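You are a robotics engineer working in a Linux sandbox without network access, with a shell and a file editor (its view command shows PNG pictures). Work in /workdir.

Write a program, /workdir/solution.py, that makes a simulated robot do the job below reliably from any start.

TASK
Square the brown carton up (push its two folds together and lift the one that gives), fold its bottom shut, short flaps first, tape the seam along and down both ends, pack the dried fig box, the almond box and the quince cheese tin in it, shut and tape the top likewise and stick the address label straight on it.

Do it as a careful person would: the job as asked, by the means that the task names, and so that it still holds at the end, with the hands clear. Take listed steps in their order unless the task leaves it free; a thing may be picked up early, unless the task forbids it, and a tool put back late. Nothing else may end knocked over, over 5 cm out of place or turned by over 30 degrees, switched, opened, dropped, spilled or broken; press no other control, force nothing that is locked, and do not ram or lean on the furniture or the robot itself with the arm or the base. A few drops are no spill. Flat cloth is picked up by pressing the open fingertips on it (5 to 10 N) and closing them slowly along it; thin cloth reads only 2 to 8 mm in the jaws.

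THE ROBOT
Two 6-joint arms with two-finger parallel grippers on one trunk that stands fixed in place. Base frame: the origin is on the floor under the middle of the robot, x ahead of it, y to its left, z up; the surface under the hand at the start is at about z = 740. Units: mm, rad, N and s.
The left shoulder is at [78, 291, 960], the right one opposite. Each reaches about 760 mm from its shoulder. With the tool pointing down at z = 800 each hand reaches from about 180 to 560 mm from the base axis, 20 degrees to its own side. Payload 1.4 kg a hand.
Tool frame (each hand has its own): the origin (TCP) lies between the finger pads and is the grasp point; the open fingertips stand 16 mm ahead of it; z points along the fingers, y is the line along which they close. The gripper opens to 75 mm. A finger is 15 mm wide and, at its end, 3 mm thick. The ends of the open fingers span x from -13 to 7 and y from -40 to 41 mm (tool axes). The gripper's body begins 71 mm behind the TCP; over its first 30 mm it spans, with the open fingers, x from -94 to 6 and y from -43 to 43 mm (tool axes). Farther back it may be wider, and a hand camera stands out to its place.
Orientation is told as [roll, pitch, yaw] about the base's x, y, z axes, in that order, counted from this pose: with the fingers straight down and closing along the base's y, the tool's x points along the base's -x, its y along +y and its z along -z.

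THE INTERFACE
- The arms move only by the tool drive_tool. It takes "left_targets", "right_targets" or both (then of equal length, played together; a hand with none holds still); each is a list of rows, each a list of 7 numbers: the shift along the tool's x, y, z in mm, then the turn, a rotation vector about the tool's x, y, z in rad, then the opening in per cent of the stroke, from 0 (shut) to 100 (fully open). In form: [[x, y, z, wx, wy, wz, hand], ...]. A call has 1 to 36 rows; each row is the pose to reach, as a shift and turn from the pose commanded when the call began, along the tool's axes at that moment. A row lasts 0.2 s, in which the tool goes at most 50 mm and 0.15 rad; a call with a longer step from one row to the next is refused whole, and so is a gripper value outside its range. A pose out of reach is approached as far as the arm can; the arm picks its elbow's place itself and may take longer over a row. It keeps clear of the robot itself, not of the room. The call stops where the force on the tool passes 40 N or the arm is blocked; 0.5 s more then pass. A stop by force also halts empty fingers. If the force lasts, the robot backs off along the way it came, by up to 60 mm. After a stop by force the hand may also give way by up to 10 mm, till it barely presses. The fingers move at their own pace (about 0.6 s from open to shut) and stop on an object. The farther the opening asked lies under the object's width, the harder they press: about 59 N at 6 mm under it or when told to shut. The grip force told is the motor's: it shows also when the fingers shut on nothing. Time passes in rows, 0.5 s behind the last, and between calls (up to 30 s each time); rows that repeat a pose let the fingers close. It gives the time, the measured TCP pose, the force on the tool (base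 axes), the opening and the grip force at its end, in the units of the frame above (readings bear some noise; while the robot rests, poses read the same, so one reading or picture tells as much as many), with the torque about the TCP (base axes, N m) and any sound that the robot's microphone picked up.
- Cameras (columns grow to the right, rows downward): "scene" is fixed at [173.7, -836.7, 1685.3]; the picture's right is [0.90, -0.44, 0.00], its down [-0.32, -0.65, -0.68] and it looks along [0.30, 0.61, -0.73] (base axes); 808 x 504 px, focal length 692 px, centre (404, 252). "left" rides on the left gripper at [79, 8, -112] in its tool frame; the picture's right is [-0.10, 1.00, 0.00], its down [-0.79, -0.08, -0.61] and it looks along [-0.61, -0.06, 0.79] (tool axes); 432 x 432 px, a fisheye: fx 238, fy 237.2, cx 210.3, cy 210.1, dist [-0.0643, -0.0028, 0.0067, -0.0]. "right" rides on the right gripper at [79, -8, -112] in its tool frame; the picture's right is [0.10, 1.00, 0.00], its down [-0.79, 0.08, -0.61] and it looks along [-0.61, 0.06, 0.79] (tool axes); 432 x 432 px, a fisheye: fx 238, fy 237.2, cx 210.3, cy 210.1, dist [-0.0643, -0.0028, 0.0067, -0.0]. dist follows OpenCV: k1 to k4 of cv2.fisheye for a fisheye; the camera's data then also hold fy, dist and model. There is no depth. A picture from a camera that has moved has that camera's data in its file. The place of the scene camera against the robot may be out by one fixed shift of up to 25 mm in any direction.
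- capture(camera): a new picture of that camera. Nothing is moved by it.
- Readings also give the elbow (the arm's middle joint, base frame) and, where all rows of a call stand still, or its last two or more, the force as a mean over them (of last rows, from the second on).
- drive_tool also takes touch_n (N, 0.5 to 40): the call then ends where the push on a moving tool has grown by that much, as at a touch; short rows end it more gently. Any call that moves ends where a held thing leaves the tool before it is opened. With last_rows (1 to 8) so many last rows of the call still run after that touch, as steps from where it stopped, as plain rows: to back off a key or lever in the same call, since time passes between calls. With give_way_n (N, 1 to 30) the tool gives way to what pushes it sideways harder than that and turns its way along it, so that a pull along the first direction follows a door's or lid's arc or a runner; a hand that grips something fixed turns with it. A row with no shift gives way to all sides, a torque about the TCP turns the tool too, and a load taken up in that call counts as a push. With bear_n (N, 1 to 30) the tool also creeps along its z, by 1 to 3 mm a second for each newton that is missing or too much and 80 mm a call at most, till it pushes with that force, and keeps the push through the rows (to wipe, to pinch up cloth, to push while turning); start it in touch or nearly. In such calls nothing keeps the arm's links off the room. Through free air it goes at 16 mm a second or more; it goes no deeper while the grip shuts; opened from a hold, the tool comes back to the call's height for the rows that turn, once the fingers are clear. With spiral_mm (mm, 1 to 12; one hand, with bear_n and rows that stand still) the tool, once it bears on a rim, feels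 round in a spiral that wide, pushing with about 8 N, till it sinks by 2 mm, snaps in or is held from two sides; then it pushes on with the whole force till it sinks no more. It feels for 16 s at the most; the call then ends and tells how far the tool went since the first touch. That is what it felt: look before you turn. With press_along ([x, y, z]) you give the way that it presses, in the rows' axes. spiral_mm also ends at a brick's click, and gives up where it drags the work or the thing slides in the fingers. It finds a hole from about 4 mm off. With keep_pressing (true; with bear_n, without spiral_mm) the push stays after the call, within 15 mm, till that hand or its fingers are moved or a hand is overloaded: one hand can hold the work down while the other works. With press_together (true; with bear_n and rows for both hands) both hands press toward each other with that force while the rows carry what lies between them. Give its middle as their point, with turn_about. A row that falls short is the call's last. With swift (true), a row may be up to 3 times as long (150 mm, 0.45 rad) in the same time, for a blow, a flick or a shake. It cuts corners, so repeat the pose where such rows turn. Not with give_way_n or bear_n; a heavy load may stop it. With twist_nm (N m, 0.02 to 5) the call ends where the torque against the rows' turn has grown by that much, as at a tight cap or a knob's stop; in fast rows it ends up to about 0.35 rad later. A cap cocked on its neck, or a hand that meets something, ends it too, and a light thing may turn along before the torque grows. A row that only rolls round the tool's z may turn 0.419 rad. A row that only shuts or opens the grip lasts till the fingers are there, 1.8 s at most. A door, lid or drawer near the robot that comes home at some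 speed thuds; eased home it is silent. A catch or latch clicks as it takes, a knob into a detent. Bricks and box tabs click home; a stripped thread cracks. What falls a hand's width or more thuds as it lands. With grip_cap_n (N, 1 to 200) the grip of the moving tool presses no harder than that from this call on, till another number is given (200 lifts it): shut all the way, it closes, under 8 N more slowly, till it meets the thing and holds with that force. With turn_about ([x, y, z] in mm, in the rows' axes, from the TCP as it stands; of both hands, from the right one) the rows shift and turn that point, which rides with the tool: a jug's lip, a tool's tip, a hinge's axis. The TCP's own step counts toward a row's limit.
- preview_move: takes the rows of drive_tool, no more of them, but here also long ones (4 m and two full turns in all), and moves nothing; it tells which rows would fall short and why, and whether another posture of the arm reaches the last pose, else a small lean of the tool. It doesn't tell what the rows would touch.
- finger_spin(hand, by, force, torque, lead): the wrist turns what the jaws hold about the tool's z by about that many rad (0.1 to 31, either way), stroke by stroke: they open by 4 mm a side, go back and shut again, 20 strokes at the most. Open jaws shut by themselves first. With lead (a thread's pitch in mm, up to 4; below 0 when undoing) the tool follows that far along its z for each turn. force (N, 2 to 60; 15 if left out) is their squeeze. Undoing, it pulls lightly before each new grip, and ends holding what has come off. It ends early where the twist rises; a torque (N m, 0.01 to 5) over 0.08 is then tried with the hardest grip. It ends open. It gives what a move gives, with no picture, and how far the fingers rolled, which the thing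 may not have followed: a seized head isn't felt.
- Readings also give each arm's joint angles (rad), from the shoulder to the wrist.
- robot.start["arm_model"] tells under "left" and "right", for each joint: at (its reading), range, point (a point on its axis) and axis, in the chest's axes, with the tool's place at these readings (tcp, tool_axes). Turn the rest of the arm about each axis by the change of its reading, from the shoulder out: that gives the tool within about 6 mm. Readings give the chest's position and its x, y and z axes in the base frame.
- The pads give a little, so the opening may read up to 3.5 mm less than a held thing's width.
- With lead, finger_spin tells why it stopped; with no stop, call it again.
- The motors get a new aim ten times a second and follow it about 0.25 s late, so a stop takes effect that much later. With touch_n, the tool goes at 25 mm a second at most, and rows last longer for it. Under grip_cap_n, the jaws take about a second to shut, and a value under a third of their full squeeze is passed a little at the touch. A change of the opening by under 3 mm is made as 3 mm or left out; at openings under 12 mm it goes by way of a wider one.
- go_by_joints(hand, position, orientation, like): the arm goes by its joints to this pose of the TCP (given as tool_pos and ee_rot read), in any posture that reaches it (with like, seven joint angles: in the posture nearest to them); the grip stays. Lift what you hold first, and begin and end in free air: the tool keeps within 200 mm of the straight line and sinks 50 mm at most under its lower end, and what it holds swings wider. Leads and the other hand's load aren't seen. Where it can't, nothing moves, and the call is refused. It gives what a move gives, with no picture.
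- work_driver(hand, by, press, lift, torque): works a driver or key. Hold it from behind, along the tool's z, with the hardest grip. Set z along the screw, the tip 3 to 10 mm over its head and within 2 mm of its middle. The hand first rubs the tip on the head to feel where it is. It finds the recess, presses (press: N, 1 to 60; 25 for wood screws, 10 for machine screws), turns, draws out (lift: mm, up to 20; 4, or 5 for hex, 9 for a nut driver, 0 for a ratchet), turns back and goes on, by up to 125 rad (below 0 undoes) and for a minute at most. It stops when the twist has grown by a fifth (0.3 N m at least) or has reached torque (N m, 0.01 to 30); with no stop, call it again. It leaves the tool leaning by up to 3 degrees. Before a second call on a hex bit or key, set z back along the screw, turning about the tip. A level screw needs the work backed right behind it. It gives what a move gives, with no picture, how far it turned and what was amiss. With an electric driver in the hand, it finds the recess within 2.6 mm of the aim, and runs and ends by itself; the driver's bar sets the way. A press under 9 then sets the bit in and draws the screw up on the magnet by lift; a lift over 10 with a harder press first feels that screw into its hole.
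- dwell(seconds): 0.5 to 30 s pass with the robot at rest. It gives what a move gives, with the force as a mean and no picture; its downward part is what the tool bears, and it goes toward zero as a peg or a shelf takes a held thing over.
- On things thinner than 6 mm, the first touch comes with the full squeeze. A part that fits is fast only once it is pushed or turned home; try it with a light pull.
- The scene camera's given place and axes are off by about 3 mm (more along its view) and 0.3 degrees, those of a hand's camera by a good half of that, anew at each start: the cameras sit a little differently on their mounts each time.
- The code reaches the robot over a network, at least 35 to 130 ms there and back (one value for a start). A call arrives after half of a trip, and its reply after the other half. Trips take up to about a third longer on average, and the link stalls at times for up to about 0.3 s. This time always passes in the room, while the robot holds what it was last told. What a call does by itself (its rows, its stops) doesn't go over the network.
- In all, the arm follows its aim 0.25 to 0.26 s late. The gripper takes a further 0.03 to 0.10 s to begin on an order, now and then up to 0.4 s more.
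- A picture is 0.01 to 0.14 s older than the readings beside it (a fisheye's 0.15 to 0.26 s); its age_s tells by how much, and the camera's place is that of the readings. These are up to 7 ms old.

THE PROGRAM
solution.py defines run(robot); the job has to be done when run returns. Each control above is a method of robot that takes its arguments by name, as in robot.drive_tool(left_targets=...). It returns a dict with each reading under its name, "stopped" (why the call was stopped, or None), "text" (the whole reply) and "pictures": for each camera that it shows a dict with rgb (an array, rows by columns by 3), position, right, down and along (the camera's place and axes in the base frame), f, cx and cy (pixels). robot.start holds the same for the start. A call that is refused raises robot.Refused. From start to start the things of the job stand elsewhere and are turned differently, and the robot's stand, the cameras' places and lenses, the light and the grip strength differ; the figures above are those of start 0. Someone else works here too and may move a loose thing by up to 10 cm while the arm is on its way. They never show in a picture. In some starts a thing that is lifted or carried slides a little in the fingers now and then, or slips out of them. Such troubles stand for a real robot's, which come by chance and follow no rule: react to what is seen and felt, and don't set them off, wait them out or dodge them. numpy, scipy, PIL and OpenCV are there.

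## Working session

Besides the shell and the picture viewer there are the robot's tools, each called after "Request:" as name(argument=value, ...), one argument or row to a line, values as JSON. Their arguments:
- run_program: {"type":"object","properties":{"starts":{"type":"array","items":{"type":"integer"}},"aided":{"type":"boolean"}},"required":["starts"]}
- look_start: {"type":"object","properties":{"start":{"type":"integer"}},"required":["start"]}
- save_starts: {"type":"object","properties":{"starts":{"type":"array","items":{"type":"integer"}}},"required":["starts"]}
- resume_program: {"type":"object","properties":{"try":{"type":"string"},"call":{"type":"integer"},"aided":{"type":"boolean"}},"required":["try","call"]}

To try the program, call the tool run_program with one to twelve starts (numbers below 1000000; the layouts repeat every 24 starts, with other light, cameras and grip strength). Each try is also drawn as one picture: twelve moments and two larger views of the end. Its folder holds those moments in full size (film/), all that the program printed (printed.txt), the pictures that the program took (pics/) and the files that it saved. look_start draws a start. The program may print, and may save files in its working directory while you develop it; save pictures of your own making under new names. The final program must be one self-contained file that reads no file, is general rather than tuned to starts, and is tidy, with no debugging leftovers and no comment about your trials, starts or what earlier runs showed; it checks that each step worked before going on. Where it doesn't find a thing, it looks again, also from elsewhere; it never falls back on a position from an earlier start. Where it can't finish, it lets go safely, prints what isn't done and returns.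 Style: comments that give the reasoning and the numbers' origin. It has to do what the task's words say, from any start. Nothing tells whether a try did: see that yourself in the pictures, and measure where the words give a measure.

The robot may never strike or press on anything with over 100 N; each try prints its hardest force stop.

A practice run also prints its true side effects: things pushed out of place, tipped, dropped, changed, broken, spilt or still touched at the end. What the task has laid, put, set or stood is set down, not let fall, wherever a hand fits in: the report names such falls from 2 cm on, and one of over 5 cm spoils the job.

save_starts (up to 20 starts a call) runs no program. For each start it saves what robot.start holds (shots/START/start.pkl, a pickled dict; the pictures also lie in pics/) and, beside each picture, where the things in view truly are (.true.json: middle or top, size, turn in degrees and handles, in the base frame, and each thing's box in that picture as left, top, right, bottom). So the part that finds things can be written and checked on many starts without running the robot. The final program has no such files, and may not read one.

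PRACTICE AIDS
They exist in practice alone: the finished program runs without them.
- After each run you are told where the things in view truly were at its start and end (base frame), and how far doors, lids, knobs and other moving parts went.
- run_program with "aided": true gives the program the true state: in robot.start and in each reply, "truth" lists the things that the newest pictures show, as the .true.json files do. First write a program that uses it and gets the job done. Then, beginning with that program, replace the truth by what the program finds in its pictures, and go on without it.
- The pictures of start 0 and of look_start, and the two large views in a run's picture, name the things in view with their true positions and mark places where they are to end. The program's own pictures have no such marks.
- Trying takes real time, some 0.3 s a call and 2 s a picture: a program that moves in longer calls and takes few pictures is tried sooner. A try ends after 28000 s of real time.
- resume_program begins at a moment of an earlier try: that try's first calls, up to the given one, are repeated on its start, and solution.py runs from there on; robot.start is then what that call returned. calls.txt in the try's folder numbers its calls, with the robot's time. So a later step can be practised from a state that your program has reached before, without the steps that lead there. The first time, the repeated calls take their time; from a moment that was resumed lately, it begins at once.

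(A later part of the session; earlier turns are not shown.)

Request:
run_program(
  starts=[75,78,82,83,84,89,90,91,92,93,94,95],
  aided=true,
)

```text
start 75: the program ran to its end; ended at 1997 s after 879 calls; force stops 1, the hardest at 40 N; side effects: none; picture: runs/087_start75/film.png
truly, at the start (base frame, mm): brown carton middle [482.0, -81.0, 742.0], turned -108.0 degrees; dried fig box middle [381.0, 88.0, 758.0], turned -175.0 degrees; brown carton inside top [435.0, -66.0, 818.0], turned -108.0 degrees; almond box middle [359.0, 218.0, 757.0], turned 131.0 degrees; quince cheese tin middle [338.0, -350.0, 762.0], turned -105.0 degrees; address label middle [486.0, 229.0, 815.0], turned -59.0 degrees; brown carton back bottom flap middle [347.0, -195.0, 751.0], turned to 0.0 degrees (shut 90.0, open 0.0); brown carton back wall middle [436.0, -224.0, 751.0], turned to 178.0 degrees (shut 90.0, open 0.0); brown carton front bottom flap middle [393.0, -53.0, 742.0], turned to 0.0 degrees (shut 90.0, open 0.0); brown carton left bottom flap middle [405.0, -25.0, 748.0], turned to 0.0 degrees (shut 90.0, open 0.0); brown carton left wall middle [491.0, -53.0, 748.0], turned to 2.0 degrees (shut 90.0, open 0.0); brown carton back top flap middle [525.0, -253.0, 751.0], turned to 0.0 degrees (shut 90.0, open 0.0); label feeder middle [508.0, 243.0, 777.0], turned -59.0 degrees; brown carton front top flap middle [571.0, -110.0, 742.0], turned to 0.0 degrees (shut 90.0, open 0.0); brown carton left top flap middle [577.0, -80.0, 748.0], turned to 0.0 degrees (shut 90.0, open 0.0); red tape gun middle [514.0, -507.0, 769.0], turned 25.0 degrees
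truly, at the end (base frame, mm): brown carton middle [521.0, -105.0, 797.0], turned -88.0 degrees; address label middle [476.0, -103.0, 855.0], turned -178.0 degrees; brown carton right wall middle [447.0, -217.0, 797.0], turned to 87.4 degrees (shut 90.0, open 0.0); brown carton back top flap middle [406.0, -114.0, 853.0], turned to 90.2 degrees (shut 90.0, open 0.0); brown carton back wall middle [367.0, -115.0, 797.0], turned to 92.6 degrees (shut 90.0, open 0.0); label feeder middle [508.0, 243.0, 777.0], turned -59.0 degrees; brown carton front top flap middle [483.0, -106.0, 853.0], turned to 90.2 degrees (shut 90.0, open 0.0); brown carton left top flap middle [444.0, -41.0, 845.0], turned to 95.8 degrees (shut 90.0, open 0.0); red tape gun middle [516.0, -510.0, 769.0], turned 24.0 degrees; brown carton left wall middle [441.0, -3.0, 797.0], turned to 87.4 degrees (shut 90.0, open 0.0)
truly, parts that move: brown carton back bottom flap turns from 90 (shut) to 0 (open) degrees: 0 at the start, -16.6 to 90.5 on the way, 90 at the end; brown carton back wall turns from 90 (shut) to 0 (open) degrees: 178 at the start, 45.4 to 178 on the way, 92.6 at the end; brown carton front bottom flap turns from 90 (shut) to 0 (open) degrees: 0 at the start, -2.2 to 90.5 on the way, 90 at the end; brown carton left bottom flap turns from 90 (shut) to 0 (open) degrees: 0 at the start, -0.1 to 157.2 on the way, 89.7 at the end; brown carton left wall turns from 90 (shut) to 0 (open) degrees: 2 at the start, 2 to 134.6 on the way, 87.4 at the end; brown carton back top flap turns from 90 (shut) to 0 (open) degrees: 0 at the start, 0 to 90.4 on the way, 90.2 at the end; brown carton front top flap turns from 90 (shut) to 0 (open) degrees: 0 at the start, -2 to 90.5 on the way,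 90.2 at the end; brown carton left top flap turns from 90 (shut) to 0 (open) degrees: 0 at the start, 0 to 158 on the way, 95.8 at the end

start 78: the program ran to its end; ended at 2228 s after 1000 calls; force stops 0; side effects: none; picture: runs/087_start78/film.png
truly, at the start (base frame, mm): dried fig box middle [353.0, 113.0, 758.0], turned -84.0 degrees; brown carton inside top [440.0, -55.0, 818.0], turned -90.0 degrees; almond box middle [417.0, 288.0, 757.0], turned -80.0 degrees; quince cheese tin middle [385.0, -385.0, 762.0], turned -90.0 degrees; address label middle [595.0, 200.0, 815.0], turned -90.0 degrees; brown carton back bottom flap middle [396.0, -205.0, 751.0], turned to 0.0 degrees (shut 90.0, open 0.0); brown carton front bottom flap middle [396.0, -55.0, 742.0], turned to 0.0 degrees (shut 90.0, open 0.0); brown carton left bottom flap middle [400.0, -25.0, 748.0], turned to 0.0 degrees (shut 90.0, open 0.0); brown carton right bottom flap middle [400.0, -235.0, 744.0], turned to -0.0 degrees (shut 90.0, open 0.0); brown carton back wall middle [490.0, -205.0, 751.0], turned to 178.0 degrees (shut 90.0, open 0.0); brown carton left wall middle [490.0, -25.0, 748.0], turned to 2.0 degrees (shut 90.0, open 0.0); brown carton right wall middle [490.0, -235.0, 744.0], turned to 2.0 degrees (shut 90.0, open 0.0); brown carton back top flap middle [584.0, -205.0, 751.0], turned to 0.0 degrees (shut 90.0, open 0.0); brown carton left top flap middle [580.0, -25.0, 748.0], turned to 0.0 degrees (shut 90.0, open 0.0); brown carton front top flap middle [584.0, -55.0, 742.0], turned to 0.0 degrees (shut 90.0, open 0.0); brown carton right top flap middle [580.0, -235.0, 744.0], turned to -0.0 degrees (shut 90.0, open 0.0)
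truly, at the end (base frame, mm): brown carton middle [534.0, -107.0, 797.0], turned -87.0 degrees; address label middle [595.0, 200.0, 815.0], turned -90.0 degrees; brown carton right top flap middle [459.0, -183.0, 848.0], turned to 92.0 degrees (shut 90.0, open 0.0); brown carton right wall middle [462.0, -221.0, 797.0], turned to 87.4 degrees (shut 90.0, open 0.0); brown carton back top flap middle [419.0, -119.0, 853.0], turned to 90.3 degrees (shut 90.0, open 0.0); brown carton back wall middle [381.0, -121.0, 797.0], turned to 92.6 degrees (shut 90.0, open 0.0); brown carton front top flap middle [496.0, -109.0, 853.0], turned to 90.3 degrees (shut 90.0, open 0.0); red tape gun middle [517.0, -462.0, 769.0], turned 10.0 degrees; brown carton left top flap middle [456.0, -45.0, 846.0], turned to 95.3 degrees (shut 90.0, open 0.0); label feeder middle [621.0, 200.0, 777.0], turned -90.0 degrees; brown carton left wall middle [452.0, -7.0, 797.0], turned to 87.4 degrees (shut 90.0, open 0.0)
truly, parts that move: brown carton back bottom flap turns from 90 (shut) to 0 (open) degrees: 0 at the start, -17.8 to 90.4 on the way, 90 at the end; brown carton front bottom flap turns from 90 (shut) to 0 (open) degrees: 0 at the start, -1.8 to 90.3 on the way, 90 at the end; brown carton left bottom flap turns from 90 (shut) to 0 (open) degrees: 0 at the start, -0.2 to 148.7 on the way, 89.7 at the end; brown carton right bottom flap turns from 90 (shut) to 0 (open) degrees: -0 at the start, -0 to 152.7 on the way, 89.7 at the end; brown carton back wall turns from 90 (shut) to 0 (open) degrees: 178 at the start, 46.3 to 178 on the way, 92.6 at the end; brown carton left wall turns from 90 (shut) to 0 (open) degrees: 2 at the start, 2 to 133.7 on the way, 87.4 at the end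; brown carton right wall turns from 90 (shut) to 0 (open) degrees: 2 at the start, 2 to 133.7 on the way, 87.4 at the end; brown carton back top flap turns from 90 (shut) to 0 (open) degrees: 0 at the start, -0.4 to 90.4 on the way, 90.3 at the end

start 82: the program ran to its end; ended at 1657 s after 742 calls; force stops 0; side effects: none; picture: runs/087_start82/film.png
truly, at the start (base frame, mm): brown carton middle [355.0, -99.0, 742.0], turned -84.0 degrees; dried fig box middle [484.0, 162.0, 758.0], turned -32.0 degrees; brown carton inside top [306.0, -104.0, 818.0], turned -84.0 degrees; almond box middle [384.0, 282.0, 757.0], turned -125.0 degrees; quince cheese tin middle [351.0, -393.0, 762.0], turned -100.0 degrees; address label middle [611.0, 134.0, 815.0], turned -95.0 degrees; brown carton back wall middle [370.0, -248.0, 751.0], turned to 178.0 degrees (shut 90.0, open 0.0); brown carton back bottom flap middle [277.0, -258.0, 751.0], turned to 0.0 degrees (shut 90.0, open 0.0); brown carton left wall middle [352.0, -69.0, 748.0], turned to 2.0 degrees (shut 90.0, open 0.0); brown carton back top flap middle [464.0, -239.0, 751.0], turned to 0.0 degrees (shut 90.0, open 0.0); brown carton front bottom flap middle [262.0, -109.0, 742.0], turned to 0.0 degrees (shut 90.0, open 0.0); brown carton left bottom flap middle [262.0, -78.0, 748.0], turned to 0.0 degrees (shut 90.0, open 0.0); brown carton front top flap middle [448.0, -89.0, 742.0], turned to 0.0 degrees (shut 90.0, open 0.0); brown carton left top flap middle [441.0, -60.0, 748.0], turned to 0.0 degrees (shut 90.0, open 0.0); red tape gun middle [575.0, -455.0, 769.0], turned 4.0 degrees
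truly, at the end (base frame, mm): brown carton middle [539.0, -101.0, 797.0], turned -86.0 degrees; address label middle [495.0, -105.0, 855.0], turned -177.0 degrees; brown carton right top flap middle [465.0, -178.0, 849.0], turned to 90.7 degrees (shut 90.0, open 0.0); brown carton right wall middle [469.0, -216.0, 797.0], turned to 87.4 degrees (shut 90.0, open 0.0); brown carton back top flap middle [424.0, -115.0, 853.0], turned to 90.2 degrees (shut 90.0, open 0.0); brown carton back wall middle [386.0, -118.0, 797.0], turned to 92.6 degrees (shut 90.0, open 0.0); brown carton front top flap middle [501.0, -103.0, 853.0], turned to 90.2 degrees (shut 90.0, open 0.0); brown carton left top flap middle [459.0, -40.0, 846.0], turned to 94.1 degrees (shut 90.0, open 0.0); red tape gun middle [580.0, -453.0, 769.0], turned 3.0 degrees; brown carton left wall middle [455.0, -3.0, 797.0], turned to 87.4 degrees (shut 90.0, open 0.0); label feeder middle [637.0, 131.0, 777.0], turned -95.0 degrees
truly, parts that move: brown carton back wall turns from 90 (shut) to 0 (open) degrees: 178 at the start, 45 to 178 on the way, 92.6 at the end; brown carton back bottom flap turns from 90 (shut) to 0 (open) degrees: 0 at the start, -16.7 to 90.4 on the way, 90 at the end; brown carton left wall turns from 90 (shut) to 0 (open) degrees: 2 at the start, 2 to 135 on the way, 87.4 at the end; brown carton back top flap turns from 90 (shut) to 0 (open) degrees: 0 at the start, -0.9 to 90.3 on the way, 90.2 at the end; brown carton front bottom flap turns from 90 (shut) to 0 (open) degrees: 0 at the start, -1 to 90.4 on the way, 90 at the end; brown carton left bottom flap turns from 90 (shut) to 0 (open) degrees: 0 at the start, -0.6 to 154.3 on the way, 89.7 at the end; brown carton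 front top flap turns from 90 (shut) to 0 (open) degrees: 0 at the start, -2.3 to 90.4 on the way, 90.2 at the end; brown carton left top flap turns from 90 (shut) to 0 (open) degrees: 0 at the start, 0 to 155 on the way, 94.1 at the end

start 83: the program ran to its end; ended at 1664 s after 770 calls; force stops 0; side effects: none; picture: runs/087_start83/film.png
truly, at the start (base frame, mm): brown carton middle [448.0, 6.0, 742.0], turned -83.0 degrees; dried fig box middle [432.0, 224.0, 758.0], turned 21.0 degrees; brown carton inside top [399.0, 0.0, 818.0], turned -83.0 degrees; almond box middle [370.0, 332.0, 757.0], turned 104.0 degrees; quince cheese tin middle [314.0, -281.0, 762.0], turned -98.0 degrees; address label middle [599.0, 269.0, 815.0], turned -92.0 degrees; brown carton back bottom flap middle [373.0, -154.0, 751.0], turned to 0.0 degrees (shut 90.0, open 0.0); brown carton right bottom flap middle [380.0, -184.0, 744.0], turned to -0.0 degrees (shut 90.0, open 0.0); brown carton front bottom flap middle [355.0, -5.0, 742.0], turned to 0.0 degrees (shut 90.0, open 0.0); brown carton left bottom flap middle [355.0, 25.0, 748.0], turned to 0.0 degrees (shut 90.0, open 0.0); brown carton back wall middle [466.0, -143.0, 751.0], turned to 178.0 degrees (shut 90.0, open 0.0); brown carton right wall middle [469.0, -173.0, 744.0], turned to 2.0 degrees (shut 90.0, open 0.0); brown carton left wall middle [445.0, 36.0, 748.0], turned to 2.0 degrees (shut 90.0, open 0.0); brown carton left top flap middle [534.0, 46.0, 748.0], turned to 0.0 degrees (shut 90.0, open 0.0); brown carton back top flap middle [559.0, -132.0, 751.0], turned to 0.0 degrees (shut 90.0, open 0.0); brown carton right top flap middle [559.0, -163.0, 744.0], turned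 to -0.0 degrees (shut 90.0, open 0.0)
truly, at the end (base frame, mm): brown carton middle [538.0, -105.0, 797.0], turned -88.0 degrees; address label middle [496.0, -101.0, 855.0], turned -178.0 degrees; brown carton right top flap middle [464.0, -178.0, 847.0], turned to 93.1 degrees (shut 90.0, open 0.0); brown carton right wall middle [466.0, -216.0, 797.0], turned to 89.1 degrees (shut 90.0, open 0.0); brown carton back top flap middle [423.0, -112.0, 853.0], turned to 90.2 degrees (shut 90.0, open 0.0); brown carton back wall middle [385.0, -113.0, 797.0], turned to 90.9 degrees (shut 90.0, open 0.0); red tape gun middle [503.0, -368.0, 769.0], turned 1.0 degrees; brown carton front top flap middle [500.0, -106.0, 853.0], turned to 90.2 degrees (shut 90.0, open 0.0); brown carton left top flap middle [459.0, -40.0, 847.0], turned to 93.0 degrees (shut 90.0, open 0.0); label feeder middle [625.0, 268.0, 777.0], turned -92.0 degrees; brown carton left wall middle [457.0, -2.0, 797.0], turned to 89.1 degrees (shut 90.0, open 0.0)
truly, parts that move: brown carton back bottom flap turns from 90 (shut) to 0 (open) degrees: 0 at the start, -15.6 to 90.6 on the way, 90 at the end; brown carton right bottom flap turns from 90 (shut) to 0 (open) degrees: -0 at the start, -0 to 156.8 on the way, 89.7 at the end; brown carton front bottom flap turns from 90 (shut) to 0 (open) degrees: 0 at the start, -2.1 to 90.6 on the way, 90 at the end; brown carton left bottom flap turns from 90 (shut) to 0 (open) degrees: 0 at the start, -0.1 to 155.5 on the way, 89.7 at the end; brown carton back wall turns from 90 (shut) to 0 (open) degrees: 178 at the start, 46.6 to 178 on the way, 90.9 at the end; brown carton right wall turns from 90 (shut) to 0 (open) degrees: 2 at the start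, 2 to 133.4 on the way, 89.1 at the end; brown carton left wall turns from 90 (shut) to 0 (open) degrees: 2 at the start, 2 to 133.4 on the way, 89.1 at the end; brown carton left top flap turns from 90 (shut) to 0 (open) degrees: 0 at the start, 0 to 153.3 on the way, 93 at the end

start 84: the program ran to its end; ended at 1765 s after 781 calls; force stops 0; side effects: none; picture: runs/087_start84/film.png
truly, at the start (base frame, mm): dried fig box middle [420.0, 107.0, 758.0], turned -9.0 degrees; brown carton inside top [390.0, -55.0, 818.0], turned -90.0 degrees; almond box middle [300.0, 199.0, 757.0], turned -146.0 degrees; quince cheese tin middle [335.0, -385.0, 762.0], turned -90.0 degrees; address label middle [545.0, 200.0, 815.0], turned -90.0 degrees; brown carton back bottom flap middle [346.0, -205.0, 751.0], turned to 0.0 degrees (shut 90.0, open 0.0); brown carton right bottom flap middle [350.0, -235.0, 744.0], turned to -0.0 degrees (shut 90.0, open 0.0); brown carton back wall middle [440.0, -205.0, 751.0], turned to 178.0 degrees (shut 90.0, open 0.0); brown carton right wall middle [440.0, -235.0, 744.0], turned to 2.0 degrees (shut 90.0, open 0.0); brown carton front bottom flap middle [346.0, -55.0, 742.0], turned to 0.0 degrees (shut 90.0, open 0.0); brown carton left bottom flap middle [350.0, -25.0, 748.0], turned to 0.0 degrees (shut 90.0, open 0.0); brown carton left wall middle [440.0, -25.0, 748.0], turned to 2.0 degrees (shut 90.0, open 0.0); brown carton back top flap middle [534.0, -205.0, 751.0], turned to 0.0 degrees (shut 90.0, open 0.0); brown carton right top flap middle [530.0, -235.0, 744.0], turned to -0.0 degrees (shut 90.0, open 0.0); brown carton front top flap middle [534.0, -55.0, 742.0], turned to 0.0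 degrees (shut 90.0, open 0.0); brown carton left top flap middle [530.0, -25.0, 748.0], turned to 0.0 degrees (shut 90.0, open 0.0)
truly, at the end (base frame, mm): address label middle [507.0, -104.0, 855.0], turned -176.0 degrees; brown carton right wall middle [483.0, -210.0, 797.0], turned to 87.6 degrees (shut 90.0, open 0.0); brown carton back top flap middle [437.0, -109.0, 853.0], turned to 90.2 degrees (shut 90.0, open 0.0); brown carton back wall middle [399.0, -112.0, 797.0], turned to 92.4 degrees (shut 90.0, open 0.0); red tape gun middle [465.0, -464.0, 769.0], turned 11.0 degrees; brown carton front top flap middle [514.0, -97.0, 853.0], turned to 90.2 degrees (shut 90.0, open 0.0); brown carton left top flap middle [472.0, -34.0, 845.0], turned to 96.2 degrees (shut 90.0, open 0.0); label feeder middle [571.0, 200.0, 777.0], turned -90.0 degrees; brown carton left wall middle [468.0, 3.0, 797.0], turned to 87.6 degrees (shut 90.0, open 0.0)
truly, parts that move: brown carton back bottom flap turns from 90 (shut) to 0 (open) degrees: 0 at the start, -15.7 to 90.4 on the way, 90 at the end; brown carton right bottom flap turns from 90 (shut) to 0 (open) degrees: -0 at the start, -0 to 154.5 on the way, 89.7 at the end; brown carton back wall turns from 90 (shut) to 0 (open) degrees: 178 at the start, 46.1 to 178 on the way, 92.4 at the end; brown carton right wall turns from 90 (shut) to 0 (open) degrees: 2 at the start, 2 to 133.9 on the way, 87.6 at the end; brown carton front bottom flap turns from 90 (shut) to 0 (open) degrees: 0 at the start, -1.3 to 90.5 on the way, 90 at the end; brown carton left bottom flap turns from 90 (shut) to 0 (open) degrees: 0 at the start, 0 to 157.3 on the way, 89.7 at the end; brown carton left wall turns from 90 (shut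) to 0 (open) degrees: 2 at the start, 2 to 133.9 on the way, 87.6 at the end; brown carton back top flap turns from 90 (shut) to 0 (open) degrees: 0 at the start, 0 to 90.4 on the way, 90.2 at the end

start 89: the program ran to its end; ended at 1800 s after 777 calls; force stops 0; side effects: none; picture: runs/087_start89/film.png
truly, at the start (base frame, mm): dried fig box middle [412.0, 169.0, 758.0], turned -85.0 degrees; brown carton inside top [467.0, -20.0, 818.0], turned -109.0 degrees; almond box middle [330.0, 226.0, 757.0], turned -88.0 degrees; quince cheese tin middle [336.0, -329.0, 762.0], turned -78.0 degrees; address label middle [638.0, 216.0, 815.0], turned -61.0 degrees; brown carton back bottom flap middle [377.0, -147.0, 751.0], turned to 0.0 degrees (shut 90.0, open 0.0); brown carton right bottom flap middle [371.0, -177.0, 744.0], turned to -0.0 degrees (shut 90.0, open 0.0); brown carton back wall middle [466.0, -178.0, 751.0], turned to 178.0 degrees (shut 90.0, open 0.0); brown carton right wall middle [456.0, -206.0, 744.0], turned to 2.0 degrees (shut 90.0, open 0.0); brown carton left bottom flap middle [439.0, 22.0, 748.0], turned to 0.0 degrees (shut 90.0, open 0.0); brown carton front bottom flap middle [425.0, -5.0, 742.0], turned to 0.0 degrees (shut 90.0, open 0.0); brown carton left wall middle [524.0, -7.0, 748.0], turned to 2.0 degrees (shut 90.0, open 0.0); brown carton back top flap middle [555.0, -208.0, 751.0], turned to 0.0 degrees (shut 90.0, open 0.0); brown carton right top flap middle [541.0, -235.0, 744.0], turned to -0.0 degrees (shut 90.0, open 0.0); label feeder middle [661.0, 229.0, 777.0], turned -61.0 degrees; brown carton front top flap middle [603.0, -66.0, 742.0], turned to 0.0 degrees (shut 90.0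, open 0.0)
truly, at the end (base frame, mm): brown carton middle [542.0, -104.0, 797.0], turned -86.0 degrees; address label middle [496.0, -100.0, 855.0], turned -176.0 degrees; brown carton right wall middle [473.0, -218.0, 797.0], turned to 89.0 degrees (shut 90.0, open 0.0); brown carton back top flap middle [427.0, -115.0, 853.0], turned to 90.1 degrees (shut 90.0, open 0.0); red tape gun middle [440.0, -462.0, 769.0], turned 12.0 degrees; brown carton back wall middle [389.0, -118.0, 797.0], turned to 91.0 degrees (shut 90.0, open 0.0); brown carton front top flap middle [504.0, -107.0, 853.0], turned to 90.2 degrees (shut 90.0, open 0.0); brown carton left top flap middle [461.0, -43.0, 849.0], turned to 89.9 degrees (shut 90.0, open 0.0); brown carton left wall middle [458.0, -5.0, 797.0], turned to 89.0 degrees (shut 90.0, open 0.0); label feeder middle [661.0, 229.0, 777.0], turned -61.0 degrees
truly, parts that move: brown carton back bottom flap turns from 90 (shut) to 0 (open) degrees: 0 at the start, -20.4 to 90.5 on the way, 90 at the end; brown carton right bottom flap turns from 90 (shut) to 0 (open) degrees: -0 at the start, -0 to 155.2 on the way, 89.7 at the end; brown carton back wall turns from 90 (shut) to 0 (open) degrees: 178 at the start, 45.3 to 178 on the way, 91 at the end; brown carton right wall turns from 90 (shut) to 0 (open) degrees: 2 at the start, 2 to 134.7 on the way, 89 at the end; brown carton left bottom flap turns from 90 (shut) to 0 (open) degrees: 0 at the start, 0 to 154.5 on the way, 89.7 at the end; brown carton front bottom flap turns from 90 (shut) to 0 (open) degrees: 0 at the start, -1.3 to 90.5 on the way, 90 at the end; brown carton left wall turns from 90 (shut) to 0 (open) degrees: 2 at the start, 2 to 134.7 on the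 way, 89 at the end; brown carton back top flap turns from 90 (shut) to 0 (open) degrees: 0 at the start, 0 to 90.3 on the way, 90.1 at the end

start 90: the program ran to its end; ended at 1706 s after 780 calls; force stops 0; side effects: none; picture: runs/087_start90/film.png
truly, at the start (base frame, mm): brown carton middle [452.0, 55.0, 742.0], turned -75.0 degrees; dried fig box middle [408.0, 274.0, 758.0], turned -37.0 degrees; brown carton inside top [404.0, 42.0, 818.0], turned -75.0 degrees; almond box middle [328.0, 376.0, 757.0], turned -17.0 degrees; quince cheese tin middle [307.0, -251.0, 762.0], turned -59.0 degrees; address label middle [565.0, 391.0, 815.0], turned -124.0 degrees; brown carton back bottom flap middle [402.0, -115.0, 751.0], turned to 0.0 degrees (shut 90.0, open 0.0); brown carton front bottom flap middle [362.0, 30.0, 742.0], turned to 0.0 degrees (shut 90.0, open 0.0); brown carton left bottom flap middle [357.0, 60.0, 748.0], turned to 0.0 degrees (shut 90.0, open 0.0); brown carton right bottom flap middle [414.0, -143.0, 744.0], turned to -0.0 degrees (shut 90.0, open 0.0); brown carton back wall middle [492.0, -90.0, 751.0], turned to 178.0 degrees (shut 90.0, open 0.0); brown carton left wall middle [444.0, 84.0, 748.0], turned to 2.0 degrees (shut 90.0, open 0.0); brown carton right wall middle [500.0, -119.0, 744.0], turned to 2.0 degrees (shut 90.0, open 0.0); label feeder middle [587.0, 376.0, 777.0], turned -124.0 degrees; brown carton left top flap middle [531.0, 108.0, 748.0], turned to 0.0 degrees (shut 90.0, open 0.0); brown carton back top flap middle [583.0, -64.0, 751.0], turned to 0.0 degrees (shut 90.0, open 0.0)
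truly, at the end (base frame, mm): brown carton middle [539.0, -97.0, 797.0], turned -87.0 degrees; address label middle [492.0, -98.0, 855.0], turned -178.0 degrees; brown carton right top flap middle [465.0, -173.0, 848.0], turned to 92.4 degrees (shut 90.0, open 0.0); brown carton right wall middle [468.0, -211.0, 797.0], turned to 87.4 degrees (shut 90.0, open 0.0); brown carton back top flap middle [424.0, -110.0, 853.0], turned to 90.2 degrees (shut 90.0, open 0.0); brown carton back wall middle [386.0, -112.0, 797.0], turned to 92.6 degrees (shut 90.0, open 0.0); brown carton front top flap middle [501.0, -99.0, 853.0], turned to 90.2 degrees (shut 90.0, open 0.0); red tape gun middle [558.0, -304.0, 769.0], turned -1.0 degrees; label feeder middle [587.0, 376.0, 777.0], turned -124.0 degrees; brown carton left top flap middle [460.0, -36.0, 846.0], turned to 95.2 degrees (shut 90.0, open 0.0); brown carton left wall middle [456.0, 2.0, 797.0], turned to 87.4 degrees (shut 90.0, open 0.0)
truly, parts that move: brown carton back bottom flap turns from 90 (shut) to 0 (open) degrees: 0 at the start, -14.2 to 90.4 on the way, 90 at the end; brown carton front bottom flap turns from 90 (shut) to 0 (open) degrees: 0 at the start, -1.8 to 90.5 on the way, 90 at the end; brown carton left bottom flap turns from 90 (shut) to 0 (open) degrees: 0 at the start, -1.3 to 157.5 on the way, 89.7 at the end; brown carton right bottom flap turns from 90 (shut) to 0 (open) degrees: -0 at the start, -0 to 153.8 on the way, 89.7 at the end; brown carton back wall turns from 90 (shut) to 0 (open) degrees: 178 at the start, 45 to 178 on the way, 92.6 at the end; brown carton left wall turns from 90 (shut) to 0 (open) degrees: 2 at the start, 2 to 135 on the way, 87.4 at the end; brown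 carton right wall turns from 90 (shut) to 0 (open) degrees: 2 at the start, 2 to 135 on the way, 87.4 at the end; brown carton left top flap turns from 90 (shut) to 0 (open) degrees: 0 at the start, 0 to 156.7 on the way, 95.2 at the end

start 91: the program ran to its end; ended at 673 s after 296 calls; force stops 0; side effects: none; picture: runs/087_start91/film.png
truly, at the start (base frame, mm): dried fig box middle [418.0, 212.0, 758.0], turned 166.0 degrees; brown carton inside top [445.0, 37.0, 818.0], turned -107.0 degrees; almond box middle [383.0, 415.0, 757.0], turned -108.0 degrees; quince cheese tin middle [392.0, -241.0, 762.0], turned -82.0 degrees; address label middle [575.0, 280.0, 815.0], turned -104.0 degrees; brown carton back bottom flap middle [358.0, -93.0, 751.0], turned to 0.0 degrees (shut 90.0, open 0.0); brown carton right bottom flap middle [353.0, -122.0, 744.0], turned to -0.0 degrees (shut 90.0, open 0.0); brown carton back wall middle [447.0, -121.0, 751.0], turned to 178.0 degrees (shut 90.0, open 0.0); brown carton right wall middle [438.0, -150.0, 744.0], turned to 2.0 degrees (shut 90.0, open 0.0); brown carton left bottom flap middle [416.0, 78.0, 748.0], turned to 0.0 degrees (shut 90.0, open 0.0); brown carton front bottom flap middle [403.0, 50.0, 742.0], turned to 0.0 degrees (shut 90.0, open 0.0); brown carton back top flap middle [537.0, -149.0, 751.0], turned to 0.0 degrees (shut 90.0, open 0.0); brown carton right top flap middle [524.0, -176.0, 744.0], turned to -0.0 degrees (shut 90.0, open 0.0); brown carton left wall middle [502.0, 51.0, 748.0], turned to 2.0 degrees (shut 90.0, open 0.0); label feeder middle [601.0, 273.0, 777.0], turned -104.0 degrees; brown carton front top flap middle [582.0, -6.0, 742.0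], turned to 0.0 degrees (shut 90.0, open 0.0)
truly, at the end (base frame, mm): brown carton middle [379.0, -91.0, 871.0], turned -85.0 degrees; dried fig box middle [369.0, 241.0, 758.0], turned 169.0 degrees; brown carton inside top [456.0, -85.0, 921.0], turned -85.0 degrees; almond box middle [383.0, 415.0, 757.0], turned -108.0 degrees; quince cheese tin middle [355.0, -408.0, 762.0], turned -4.0 degrees; address label middle [575.0, 280.0, 815.0], turned -104.0 degrees; brown carton right wall middle [465.0, -193.0, 871.0], turned to 88.7 degrees (shut 90.0, open 0.0); brown carton right bottom flap middle [462.0, -155.0, 920.0], turned to 94.6 degrees (shut 90.0, open 0.0); brown carton front bottom flap middle [407.0, -89.0, 953.0], turned to 46.7 degrees (shut 90.0, open 0.0); brown carton right top flap middle [465.0, -193.0, 782.0], turned to 0.0 degrees (shut 90.0, open 0.0); brown carton back bottom flap middle [510.0, -84.0, 957.0], turned to 37.7 degrees (shut 90.0, open 0.0); brown carton front top flap middle [380.0, -91.0, 778.0], turned to 0.4 degrees (shut 90.0, open 0.0); brown carton left bottom flap middle [450.0, -18.0, 921.0], turned to 93.8 degrees (shut 90.0, open 0.0); brown carton back wall middle [533.0, -82.0, 871.0], turned to 91.3 degrees (shut 90.0, open 0.0); brown carton left wall middle [448.0, 20.0, 871.0], turned to 88.7 degrees (shut 90.0, open 0.0); label feeder middle [601.0, 273.0, 777.0], turned -104.0 degrees
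truly, parts that move: brown carton back bottom flap turns from 90 (shut) to 0 (open) degrees: 0 at the start, -14.6 to 70.7 on the way, 37.7 at the end; brown carton right bottom flap turns from 90 (shut) to 0 (open) degrees: -0 at the start, -0 to 155.8 on the way, 94.6 at the end; brown carton back wall turns from 90 (shut) to 0 (open) degrees: 178 at the start, 45 to 178 on the way, 91.3 at the end; brown carton right wall turns from 90 (shut) to 0 (open) degrees: 2 at the start, 2 to 135 on the way, 88.7 at the end; brown carton left bottom flap turns from 90 (shut) to 0 (open) degrees: 0 at the start, 0 to 154.6 on the way, 93.8 at the end; brown carton front bottom flap turns from 90 (shut) to 0 (open) degrees: 0 at the start, -1.3 to 90.5 on the way, 46.7 at the end; brown carton back top flap turns from 90 (shut) to 0 (open) degrees: 0 at the start, 0 to 3.9 on the way, 1.4 at the end; brown carton right top flap turns from 90 (shut) to 0 (open) degrees: -0 at the start, -0 to -0 on the way, 0 at the end

start 92: the program ran to its end; ended at 1714 s after 782 calls; force stops 0; side effects: none; picture: runs/087_start92/film.png
truly, at the start (base frame, mm): dried fig box middle [347.0, 316.0, 758.0], turned -105.0 degrees; brown carton inside top [381.0, 91.0, 818.0], turned -101.0 degrees; almond box middle [505.0, 294.0, 757.0], turned 116.0 degrees; quince cheese tin middle [311.0, -310.0, 762.0], turned -93.0 degrees; address label middle [603.0, 231.0, 815.0], turned -83.0 degrees; brown carton back bottom flap middle [308.0, -47.0, 751.0], turned to 0.0 degrees (shut 90.0, open 0.0); brown carton right bottom flap middle [306.0, -77.0, 744.0], turned to -0.0 degrees (shut 90.0, open 0.0); brown carton left bottom flap middle [347.0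, 129.0, 748.0], turned to 0.0 degrees (shut 90.0, open 0.0); brown carton back wall middle [400.0, -65.0, 751.0], turned to 178.0 degrees (shut 90.0, open 0.0); brown carton right wall middle [394.0, -95.0, 744.0], turned to 2.0 degrees (shut 90.0, open 0.0); brown carton front bottom flap middle [337.0, 100.0, 742.0], turned to 0.0 degrees (shut 90.0, open 0.0); brown carton left wall middle [435.0, 111.0, 748.0], turned to 2.0 degrees (shut 90.0, open 0.0); brown carton back top flap middle [492.0, -84.0, 751.0], turned to 0.0 degrees (shut 90.0, open 0.0); brown carton right top flap middle [482.0, -113.0, 744.0], turned to -0.0 degrees (shut 90.0, open 0.0); brown carton left top flap middle [523.0, 93.0, 748.0], turned to 0.0 degrees (shut 90.0, open 0.0); brown carton front top flap middle [521.0, 63.0, 742.0], turned to 0.0 degrees (shut 90.0, open 0.0)
truly, at the end (base frame, mm): brown carton middle [548.0, -100.0, 797.0], turned -86.0 degrees; address label middle [502.0, -101.0, 855.0], turned -177.0 degrees; brown carton right top flap middle [475.0, -177.0, 848.0], turned to 92.4 degrees (shut 90.0, open 0.0); brown carton right wall middle [479.0, -215.0, 797.0], turned to 87.6 degrees (shut 90.0, open 0.0); brown carton back top flap middle [434.0, -114.0, 853.0], turned to 90.1 degrees (shut 90.0, open 0.0); brown carton back wall middle [396.0, -117.0, 797.0], turned to 92.4 degrees (shut 90.0, open 0.0); brown carton front top flap middle [510.0, -103.0, 853.0], turned to 90.2 degrees (shut 90.0, open 0.0); red tape gun middle [546.0, -319.0, 769.0], turned 20.0 degrees; label feeder middle [628.0, 234.0, 777.0], turned -83.0 degrees
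truly, parts that move: brown carton back bottom flap turns from 90 (shut) to 0 (open) degrees: 0 at the start, -18.6 to 90.4 on the way, 90 at the end; brown carton right bottom flap turns from 90 (shut) to 0 (open) degrees: -0 at the start, -0 to 154.1 on the way, 89.7 at the end; brown carton left bottom flap turns from 90 (shut) to 0 (open) degrees: 0 at the start, 0 to 147.1 on the way, 89.7 at the end; brown carton back wall turns from 90 (shut) to 0 (open) degrees: 178 at the start, 45.2 to 178 on the way, 92.4 at the end; brown carton right wall turns from 90 (shut) to 0 (open) degrees: 2 at the start, 2 to 134.8 on the way, 87.6 at the end; brown carton front bottom flap turns from 90 (shut) to 0 (open) degrees: 0 at the start, -1.9 to 90.4 on the way, 90 at the end; brown carton left wall turns from 90 (shut) to 0 (open) degrees: 2 at the start, 2 to 134.8 on the way, 87.6 at the end; brown carton back top flap turns from 90 (shut) to 0 (open) degrees: 0 at the start, -0.3 to 90.4 on the way, 90.1 at the end

start 93: the program ran to its end; ended at 1723 s after 767 calls; force stops 0; side effects: none; picture: runs/087_start93/film.png
truly, at the start (base frame, mm): brown carton middle [466.0, 9.0, 742.0], turned -58.0 degrees; dried fig box middle [406.0, 255.0, 758.0], turned -26.0 degrees; brown carton inside top [424.0, -17.0, 818.0], turned -58.0 degrees; almond box middle [493.0, 441.0, 757.0], turned 90.0 degrees; quince cheese tin middle [381.0, -275.0, 762.0], turned -89.0 degrees; address label middle [631.0, 281.0, 815.0], turned -104.0 degrees; brown carton left bottom flap middle [374.0, -12.0, 748.0], turned to 0.0 degrees (shut 90.0, open 0.0); brown carton front bottom flap middle [386.0, -40.0, 742.0], turned to 0.0 degrees (shut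 90.0, open 0.0); brown carton left wall middle [451.0, 35.0, 748.0], turned to 2.0 degrees (shut 90.0, open 0.0); brown carton back bottom flap middle [465.0, -167.0, 751.0], turned to 0.0 degrees (shut 90.0, open 0.0); brown carton right bottom flap middle [484.0, -191.0, 744.0], turned to -0.0 degrees (shut 90.0, open 0.0); brown carton back wall middle [545.0, -118.0, 751.0], turned to 178.0 degrees (shut 90.0, open 0.0); brown carton left top flap middle [527.0, 82.0, 748.0], turned to 0.0 degrees (shut 90.0, open 0.0); brown carton front top flap middle [546.0, 59.0, 742.0], turned to 0.0 degrees (shut 90.0, open 0.0); brown carton right wall middle [561.0, -144.0, 744.0], turned to 2.0 degrees (shut 90.0, open 0.0); brown carton back top flap middle [625.0, -69.0, 751.0], turned to 0.0 degrees (shut 90.0, open 0.0)
truly, at the end (base frame, mm): brown carton middle [522.0, -98.0, 797.0], turned -86.0 degrees; address label middle [479.0, -100.0, 855.0], turned -177.0 degrees; brown carton right top flap middle [449.0, -175.0, 849.0], turned to 90.7 degrees (shut 90.0, open 0.0); brown carton right wall middle [453.0, -213.0, 797.0], turned to 87.4 degrees (shut 90.0, open 0.0); brown carton back top flap middle [408.0, -112.0, 853.0], turned to 90.2 degrees (shut 90.0, open 0.0); brown carton back wall middle [369.0, -115.0, 797.0], turned to 92.6 degrees (shut 90.0, open 0.0); brown carton front top flap middle [484.0, -101.0, 853.0], turned to 90.2 degrees (shut 90.0, open 0.0); red tape gun middle [602.0, -396.0, 769.0], turned 10.0 degrees; label feeder middle [657.0, 275.0, 777.0], turned -104.0 degrees
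truly, parts that move: brown carton left bottom flap turns from 90 (shut) to 0 (open) degrees: 0 at the start, -0.5 to 158.1 on the way, 89.7 at the end; brown carton front bottom flap turns from 90 (shut) to 0 (open) degrees: 0 at the start, -1.6 to 90.5 on the way, 90 at the end; brown carton left wall turns from 90 (shut) to 0 (open) degrees: 2 at the start, 2 to 134.3 on the way, 87.4 at the end; brown carton back bottom flap turns from 90 (shut) to 0 (open) degrees: 0 at the start, -16.5 to 90.4 on the way, 90 at the end; brown carton right bottom flap turns from 90 (shut) to 0 (open) degrees: -0 at the start, -0 to 156.2 on the way, 89.7 at the end; brown carton back wall turns from 90 (shut) to 0 (open) degrees: 178 at the start, 45.7 to 178 on the way, 92.6 at the end; brown carton left top flap turns from 90 (shut) to 0 (open) degrees: 0 at the start, 0 to 156.1 on the way, 94.7 at the end; brown carton front top flap turns from 90 (shut) to 0 (open) degrees: 0 at the start, -2 to 90.4 on the way, 90.2 at the end

start 94: the program ran to its end; ended at 1710 s after 754 calls; force stops 0; side effects: none; picture: runs/087_start94/film.png
truly, at the start (base frame, mm): brown carton middle [474.0, 12.0, 742.0], turned -60.0 degrees; dried fig box middle [455.0, 219.0, 758.0], turned -1.0 degrees; brown carton inside top [431.0, -13.0, 818.0], turned -60.0 degrees; almond box middle [401.0, 341.0, 757.0], turned 92.0 degrees; quince cheese tin middle [378.0, -290.0, 762.0], turned -80.0 degrees; address label middle [631.0, 255.0, 815.0], turned -59.0 degrees; brown carton front bottom flap middle [393.0, -35.0, 742.0], turned to 0.0 degrees (shut 90.0, open 0.0); brown carton left bottom flap middle [381.0, -7.0, 748.0], turned to 0.0 degrees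 (shut 90.0, open 0.0); brown carton back bottom flap middle [468.0, -165.0, 751.0], turned to 0.0 degrees (shut 90.0, open 0.0); brown carton left wall middle [459.0, 38.0, 748.0], turned to 2.0 degrees (shut 90.0, open 0.0); brown carton back wall middle [549.0, -118.0, 751.0], turned to 178.0 degrees (shut 90.0, open 0.0); brown carton left top flap middle [537.0, 83.0, 748.0], turned to 0.0 degrees (shut 90.0, open 0.0); brown carton front top flap middle [556.0, 58.0, 742.0], turned to 0.0 degrees (shut 90.0, open 0.0); brown carton back top flap middle [630.0, -72.0, 751.0], turned to 0.0 degrees (shut 90.0, open 0.0); red tape gun middle [595.0, -382.0, 769.0], turned 23.0 degrees
truly, at the end (base frame, mm): brown carton middle [545.0, -97.0, 797.0], turned -86.0 degrees; address label middle [500.0, -98.0, 855.0], turned -176.0 degrees; brown carton right top flap middle [472.0, -174.0, 848.0], turned to 92.4 degrees (shut 90.0, open 0.0); brown carton right wall middle [476.0, -212.0, 797.0], turned to 88.1 degrees (shut 90.0, open 0.0); brown carton back top flap middle [430.0, -111.0, 853.0], turned to 90.2 degrees (shut 90.0, open 0.0); brown carton back wall middle [392.0, -113.0, 797.0], turned to 91.9 degrees (shut 90.0, open 0.0); brown carton front top flap middle [507.0, -100.0, 853.0], turned to 90.3 degrees (shut 90.0, open 0.0); brown carton left top flap middle [464.0, -36.0, 845.0], turned to 96.1 degrees (shut 90.0, open 0.0); red tape gun middle [599.0, -377.0, 769.0], turned 23.0 degrees; label feeder middle [654.0, 268.0, 777.0], turned -59.0 degrees
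truly, parts that move: brown carton front bottom flap turns from 90 (shut) to 0 (open) degrees: 0 at the start, -1.7 to 90.5 on the way, 90 at the end; brown carton left bottom flap turns from 90 (shut) to 0 (open) degrees: 0 at the start, -0.5 to 156.4 on the way, 89.7 at the end; brown carton back bottom flap turns from 90 (shut) to 0 (open) degrees: 0 at the start, -14.9 to 90.5 on the way, 90 at the end; brown carton left wall turns from 90 (shut) to 0 (open) degrees: 2 at the start, 2 to 135 on the way, 88.1 at the end; brown carton back wall turns from 90 (shut) to 0 (open) degrees: 178 at the start, 45 to 178 on the way, 91.9 at the end; brown carton left top flap turns from 90 (shut) to 0 (open) degrees: 0 at the start, -0.1 to 158.2 on the way, 96.1 at the end; brown carton front top flap turns from 90 (shut) to 0 (open) degrees: 0 at the start, -2.6 to 90.5 on the way, 90.3 at the end; brown carton back top flap turns from 90 (shut) to 0 (open) degrees: 0 at the start, -0.7 to 90.4 on the way, 90.2 at the end

start 95: the program ran to its end; ended at 1658 s after 746 calls; force stops 0; side effects: none; picture: runs/087_start95/film.png
truly, at the start (base frame, mm): brown carton middle [435.0, 8.0, 742.0], turned -69.0 degrees; dried fig box middle [345.0, 255.0, 758.0], turned -17.0 degrees; brown carton inside top [388.0, -10.0, 818.0], turned -69.0 degrees; almond box middle [412.0, 348.0, 757.0], turned -170.0 degrees; quince cheese tin middle [339.0, -264.0, 762.0], turned -63.0 degrees; address label middle [559.0, 354.0, 815.0], turned -110.0 degrees; brown carton left bottom flap middle [340.0, 4.0, 748.0], turned to 0.0 degrees (shut 90.0, open 0.0); brown carton front bottom flap middle [347.0, -25.0, 742.0], turned to 0.0 degrees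 (shut 90.0, open 0.0); brown carton back bottom flap middle [400.0, -165.0, 751.0], turned to 0.0 degrees (shut 90.0, open 0.0); brown carton left wall middle [424.0, 36.0, 748.0], turned to 2.0 degrees (shut 90.0, open 0.0); brown carton back wall middle [487.0, -132.0, 751.0], turned to 178.0 degrees (shut 90.0, open 0.0); brown carton left top flap middle [508.0, 68.0, 748.0], turned to 0.0 degrees (shut 90.0, open 0.0); brown carton front top flap middle [523.0, 41.0, 742.0], turned to 0.0 degrees (shut 90.0, open 0.0); brown carton back top flap middle [575.0, -99.0, 751.0], turned to 0.0 degrees (shut 90.0, open 0.0); label feeder middle [583.0, 345.0, 777.0], turned -110.0 degrees; red tape gun middle [449.0, -413.0, 769.0], turned 2.0 degrees
truly, at the end (base frame, mm): address label middle [495.0, -101.0, 855.0], turned -178.0 degrees; brown carton right wall middle [470.0, -214.0, 797.0], turned to 88.0 degrees (shut 90.0, open 0.0); red tape gun middle [451.0, -412.0, 769.0], turned 2.0 degrees; brown carton back top flap middle [427.0, -111.0, 853.0], turned to 90.1 degrees (shut 90.0, open 0.0); brown carton back wall middle [389.0, -113.0, 797.0], turned to 92.0 degrees (shut 90.0, open 0.0); brown carton front top flap middle [504.0, -103.0, 853.0], turned to 90.2 degrees (shut 90.0, open 0.0); label feeder middle [583.0, 345.0, 777.0], turned -110.0 degrees; brown carton left wall middle [460.0, 0.0, 797.0], turned to 88.0 degrees (shut 90.0, open 0.0)
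truly, parts that move: brown carton left bottom flap turns from 90 (shut) to 0 (open) degrees: 0 at the start, 0 to 157.6 on the way, 89.7 at the end; brown carton front bottom flap turns from 90 (shut) to 0 (open) degrees: 0 at the start, -1.7 to 90.5 on the way, 90 at the end; brown carton back bottom flap turns from 90 (shut) to 0 (open) degrees: 0 at the start, -16.2 to 90.4 on the way, 90 at the end; brown carton left wall turns from 90 (shut) to 0 (open) degrees: 2 at the start, 2 to 135 on the way, 88 at the end; brown carton back wall turns from 90 (shut) to 0 (open) degrees: 178 at the start, 45 to 178 on the way, 92 at the end; brown carton left top flap turns from 90 (shut) to 0 (open) degrees: 0 at the start, 0 to 153.9 on the way, 93.5 at the end; brown carton front top flap turns from 90 (shut) to 0 (open) degrees: 0 at the start, -2.3 to 90.5 on the way, 90.2 at the end; brown carton back top flap turns from 90 (shut) to 0 (open) degrees: 0 at the start, -0.6 to 90.4 on the way, 90.1 at the end
```

```bash
cd /workdir && dev/S 087 2>&1 | head -120
```

```text
75 x t=1997 calls 879 cpu 61 tapes 3  [ 6.2, -32.1, 0.4] , 0.6  
    put#97: row 6 (left hand): held thing left tool 
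    pull_out#109: almond keeps being moved
78 done t=2228 calls 1000 cpu 64 tapes 5  
    drag#110: left hand out of reach, approached as far as 
    drag#108: row 5 (row 5: arm would meet robot's body; short 
    drag#128: left hand out of reach, approached as far as 
    drag#126: row 5 (row 5: arm would meet robot's body; short 
    STOPPED: THE TAPE DOES NOT STICK. 
    NOT DONE: TAPE THE TOP; STICK THE LABEL ON
82 x t=1657 calls 742 cpu 49 tapes 2  [ 2.2, -33. , 0.4] , -0.8  
    shift_open#389: carton keeps being moved
83 x t=1664 calls 770 cpu 51 tapes 2  [ 6.6, -34.8, 0.4] , -0.3  
    take tin#65: tin is not in right hand 
    take tin#75: tin keeps being moved
84 x t=1765 calls 781 cpu 52 tapes 2  [ -2.9, -31.4, 0.3] , -0.0 
89 x t=1800 calls 777 cpu 52 tapes 2  [ 9. , -31.2, 0.4] , -0.1 
90 x t=1706 calls 780 cpu 54 tapes 2  [ 4.8, -29.9, 0.3] , -1.3  
    shift_open#418: carton keeps being moved
91 over t=673 calls 296 cpu 22 tapes 0  
    take gun#280: row 7 (right hand): held thing left tool 
    take gun#291: gun keeps being moved 
    STOPPED: THE RIGHT ARM CANNOT REACH [ 438. -674.  833.]. 
    STOPPED: THE RIGHT ARM CANNOT REACH [ 438. -674.  833.]. 
    NOT DONE: TAPE THE BOTTOM; TURN THE CARTON OVER; PACK THE FIG BOX; PAC
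92 x t=1714 calls 782 cpu 51 tapes 2  [ 5.4, -30.5, 0.3] , -1.0  
    take tin#65: tin is not in right hand 
    take tin#75: tin keeps being moved 
    take gun#297: row 5 (right hand): held thing left tool 
    take gun#308: gun keeps being moved
93 x t=1723 calls 767 cpu 52 tapes 2  [ 4.3, -33.5, 0.3] , -0.7  
    shift_open#412: carton keeps being moved
94 x t=1710 calls 754 cpu 52 tapes 2  [ 4.9, -32.1, 0.3] , -0.3 
95 x t=1658 calls 746 cpu 50 tapes 2  [ 4.6, -29.9, 0.3] , -0.7 
```

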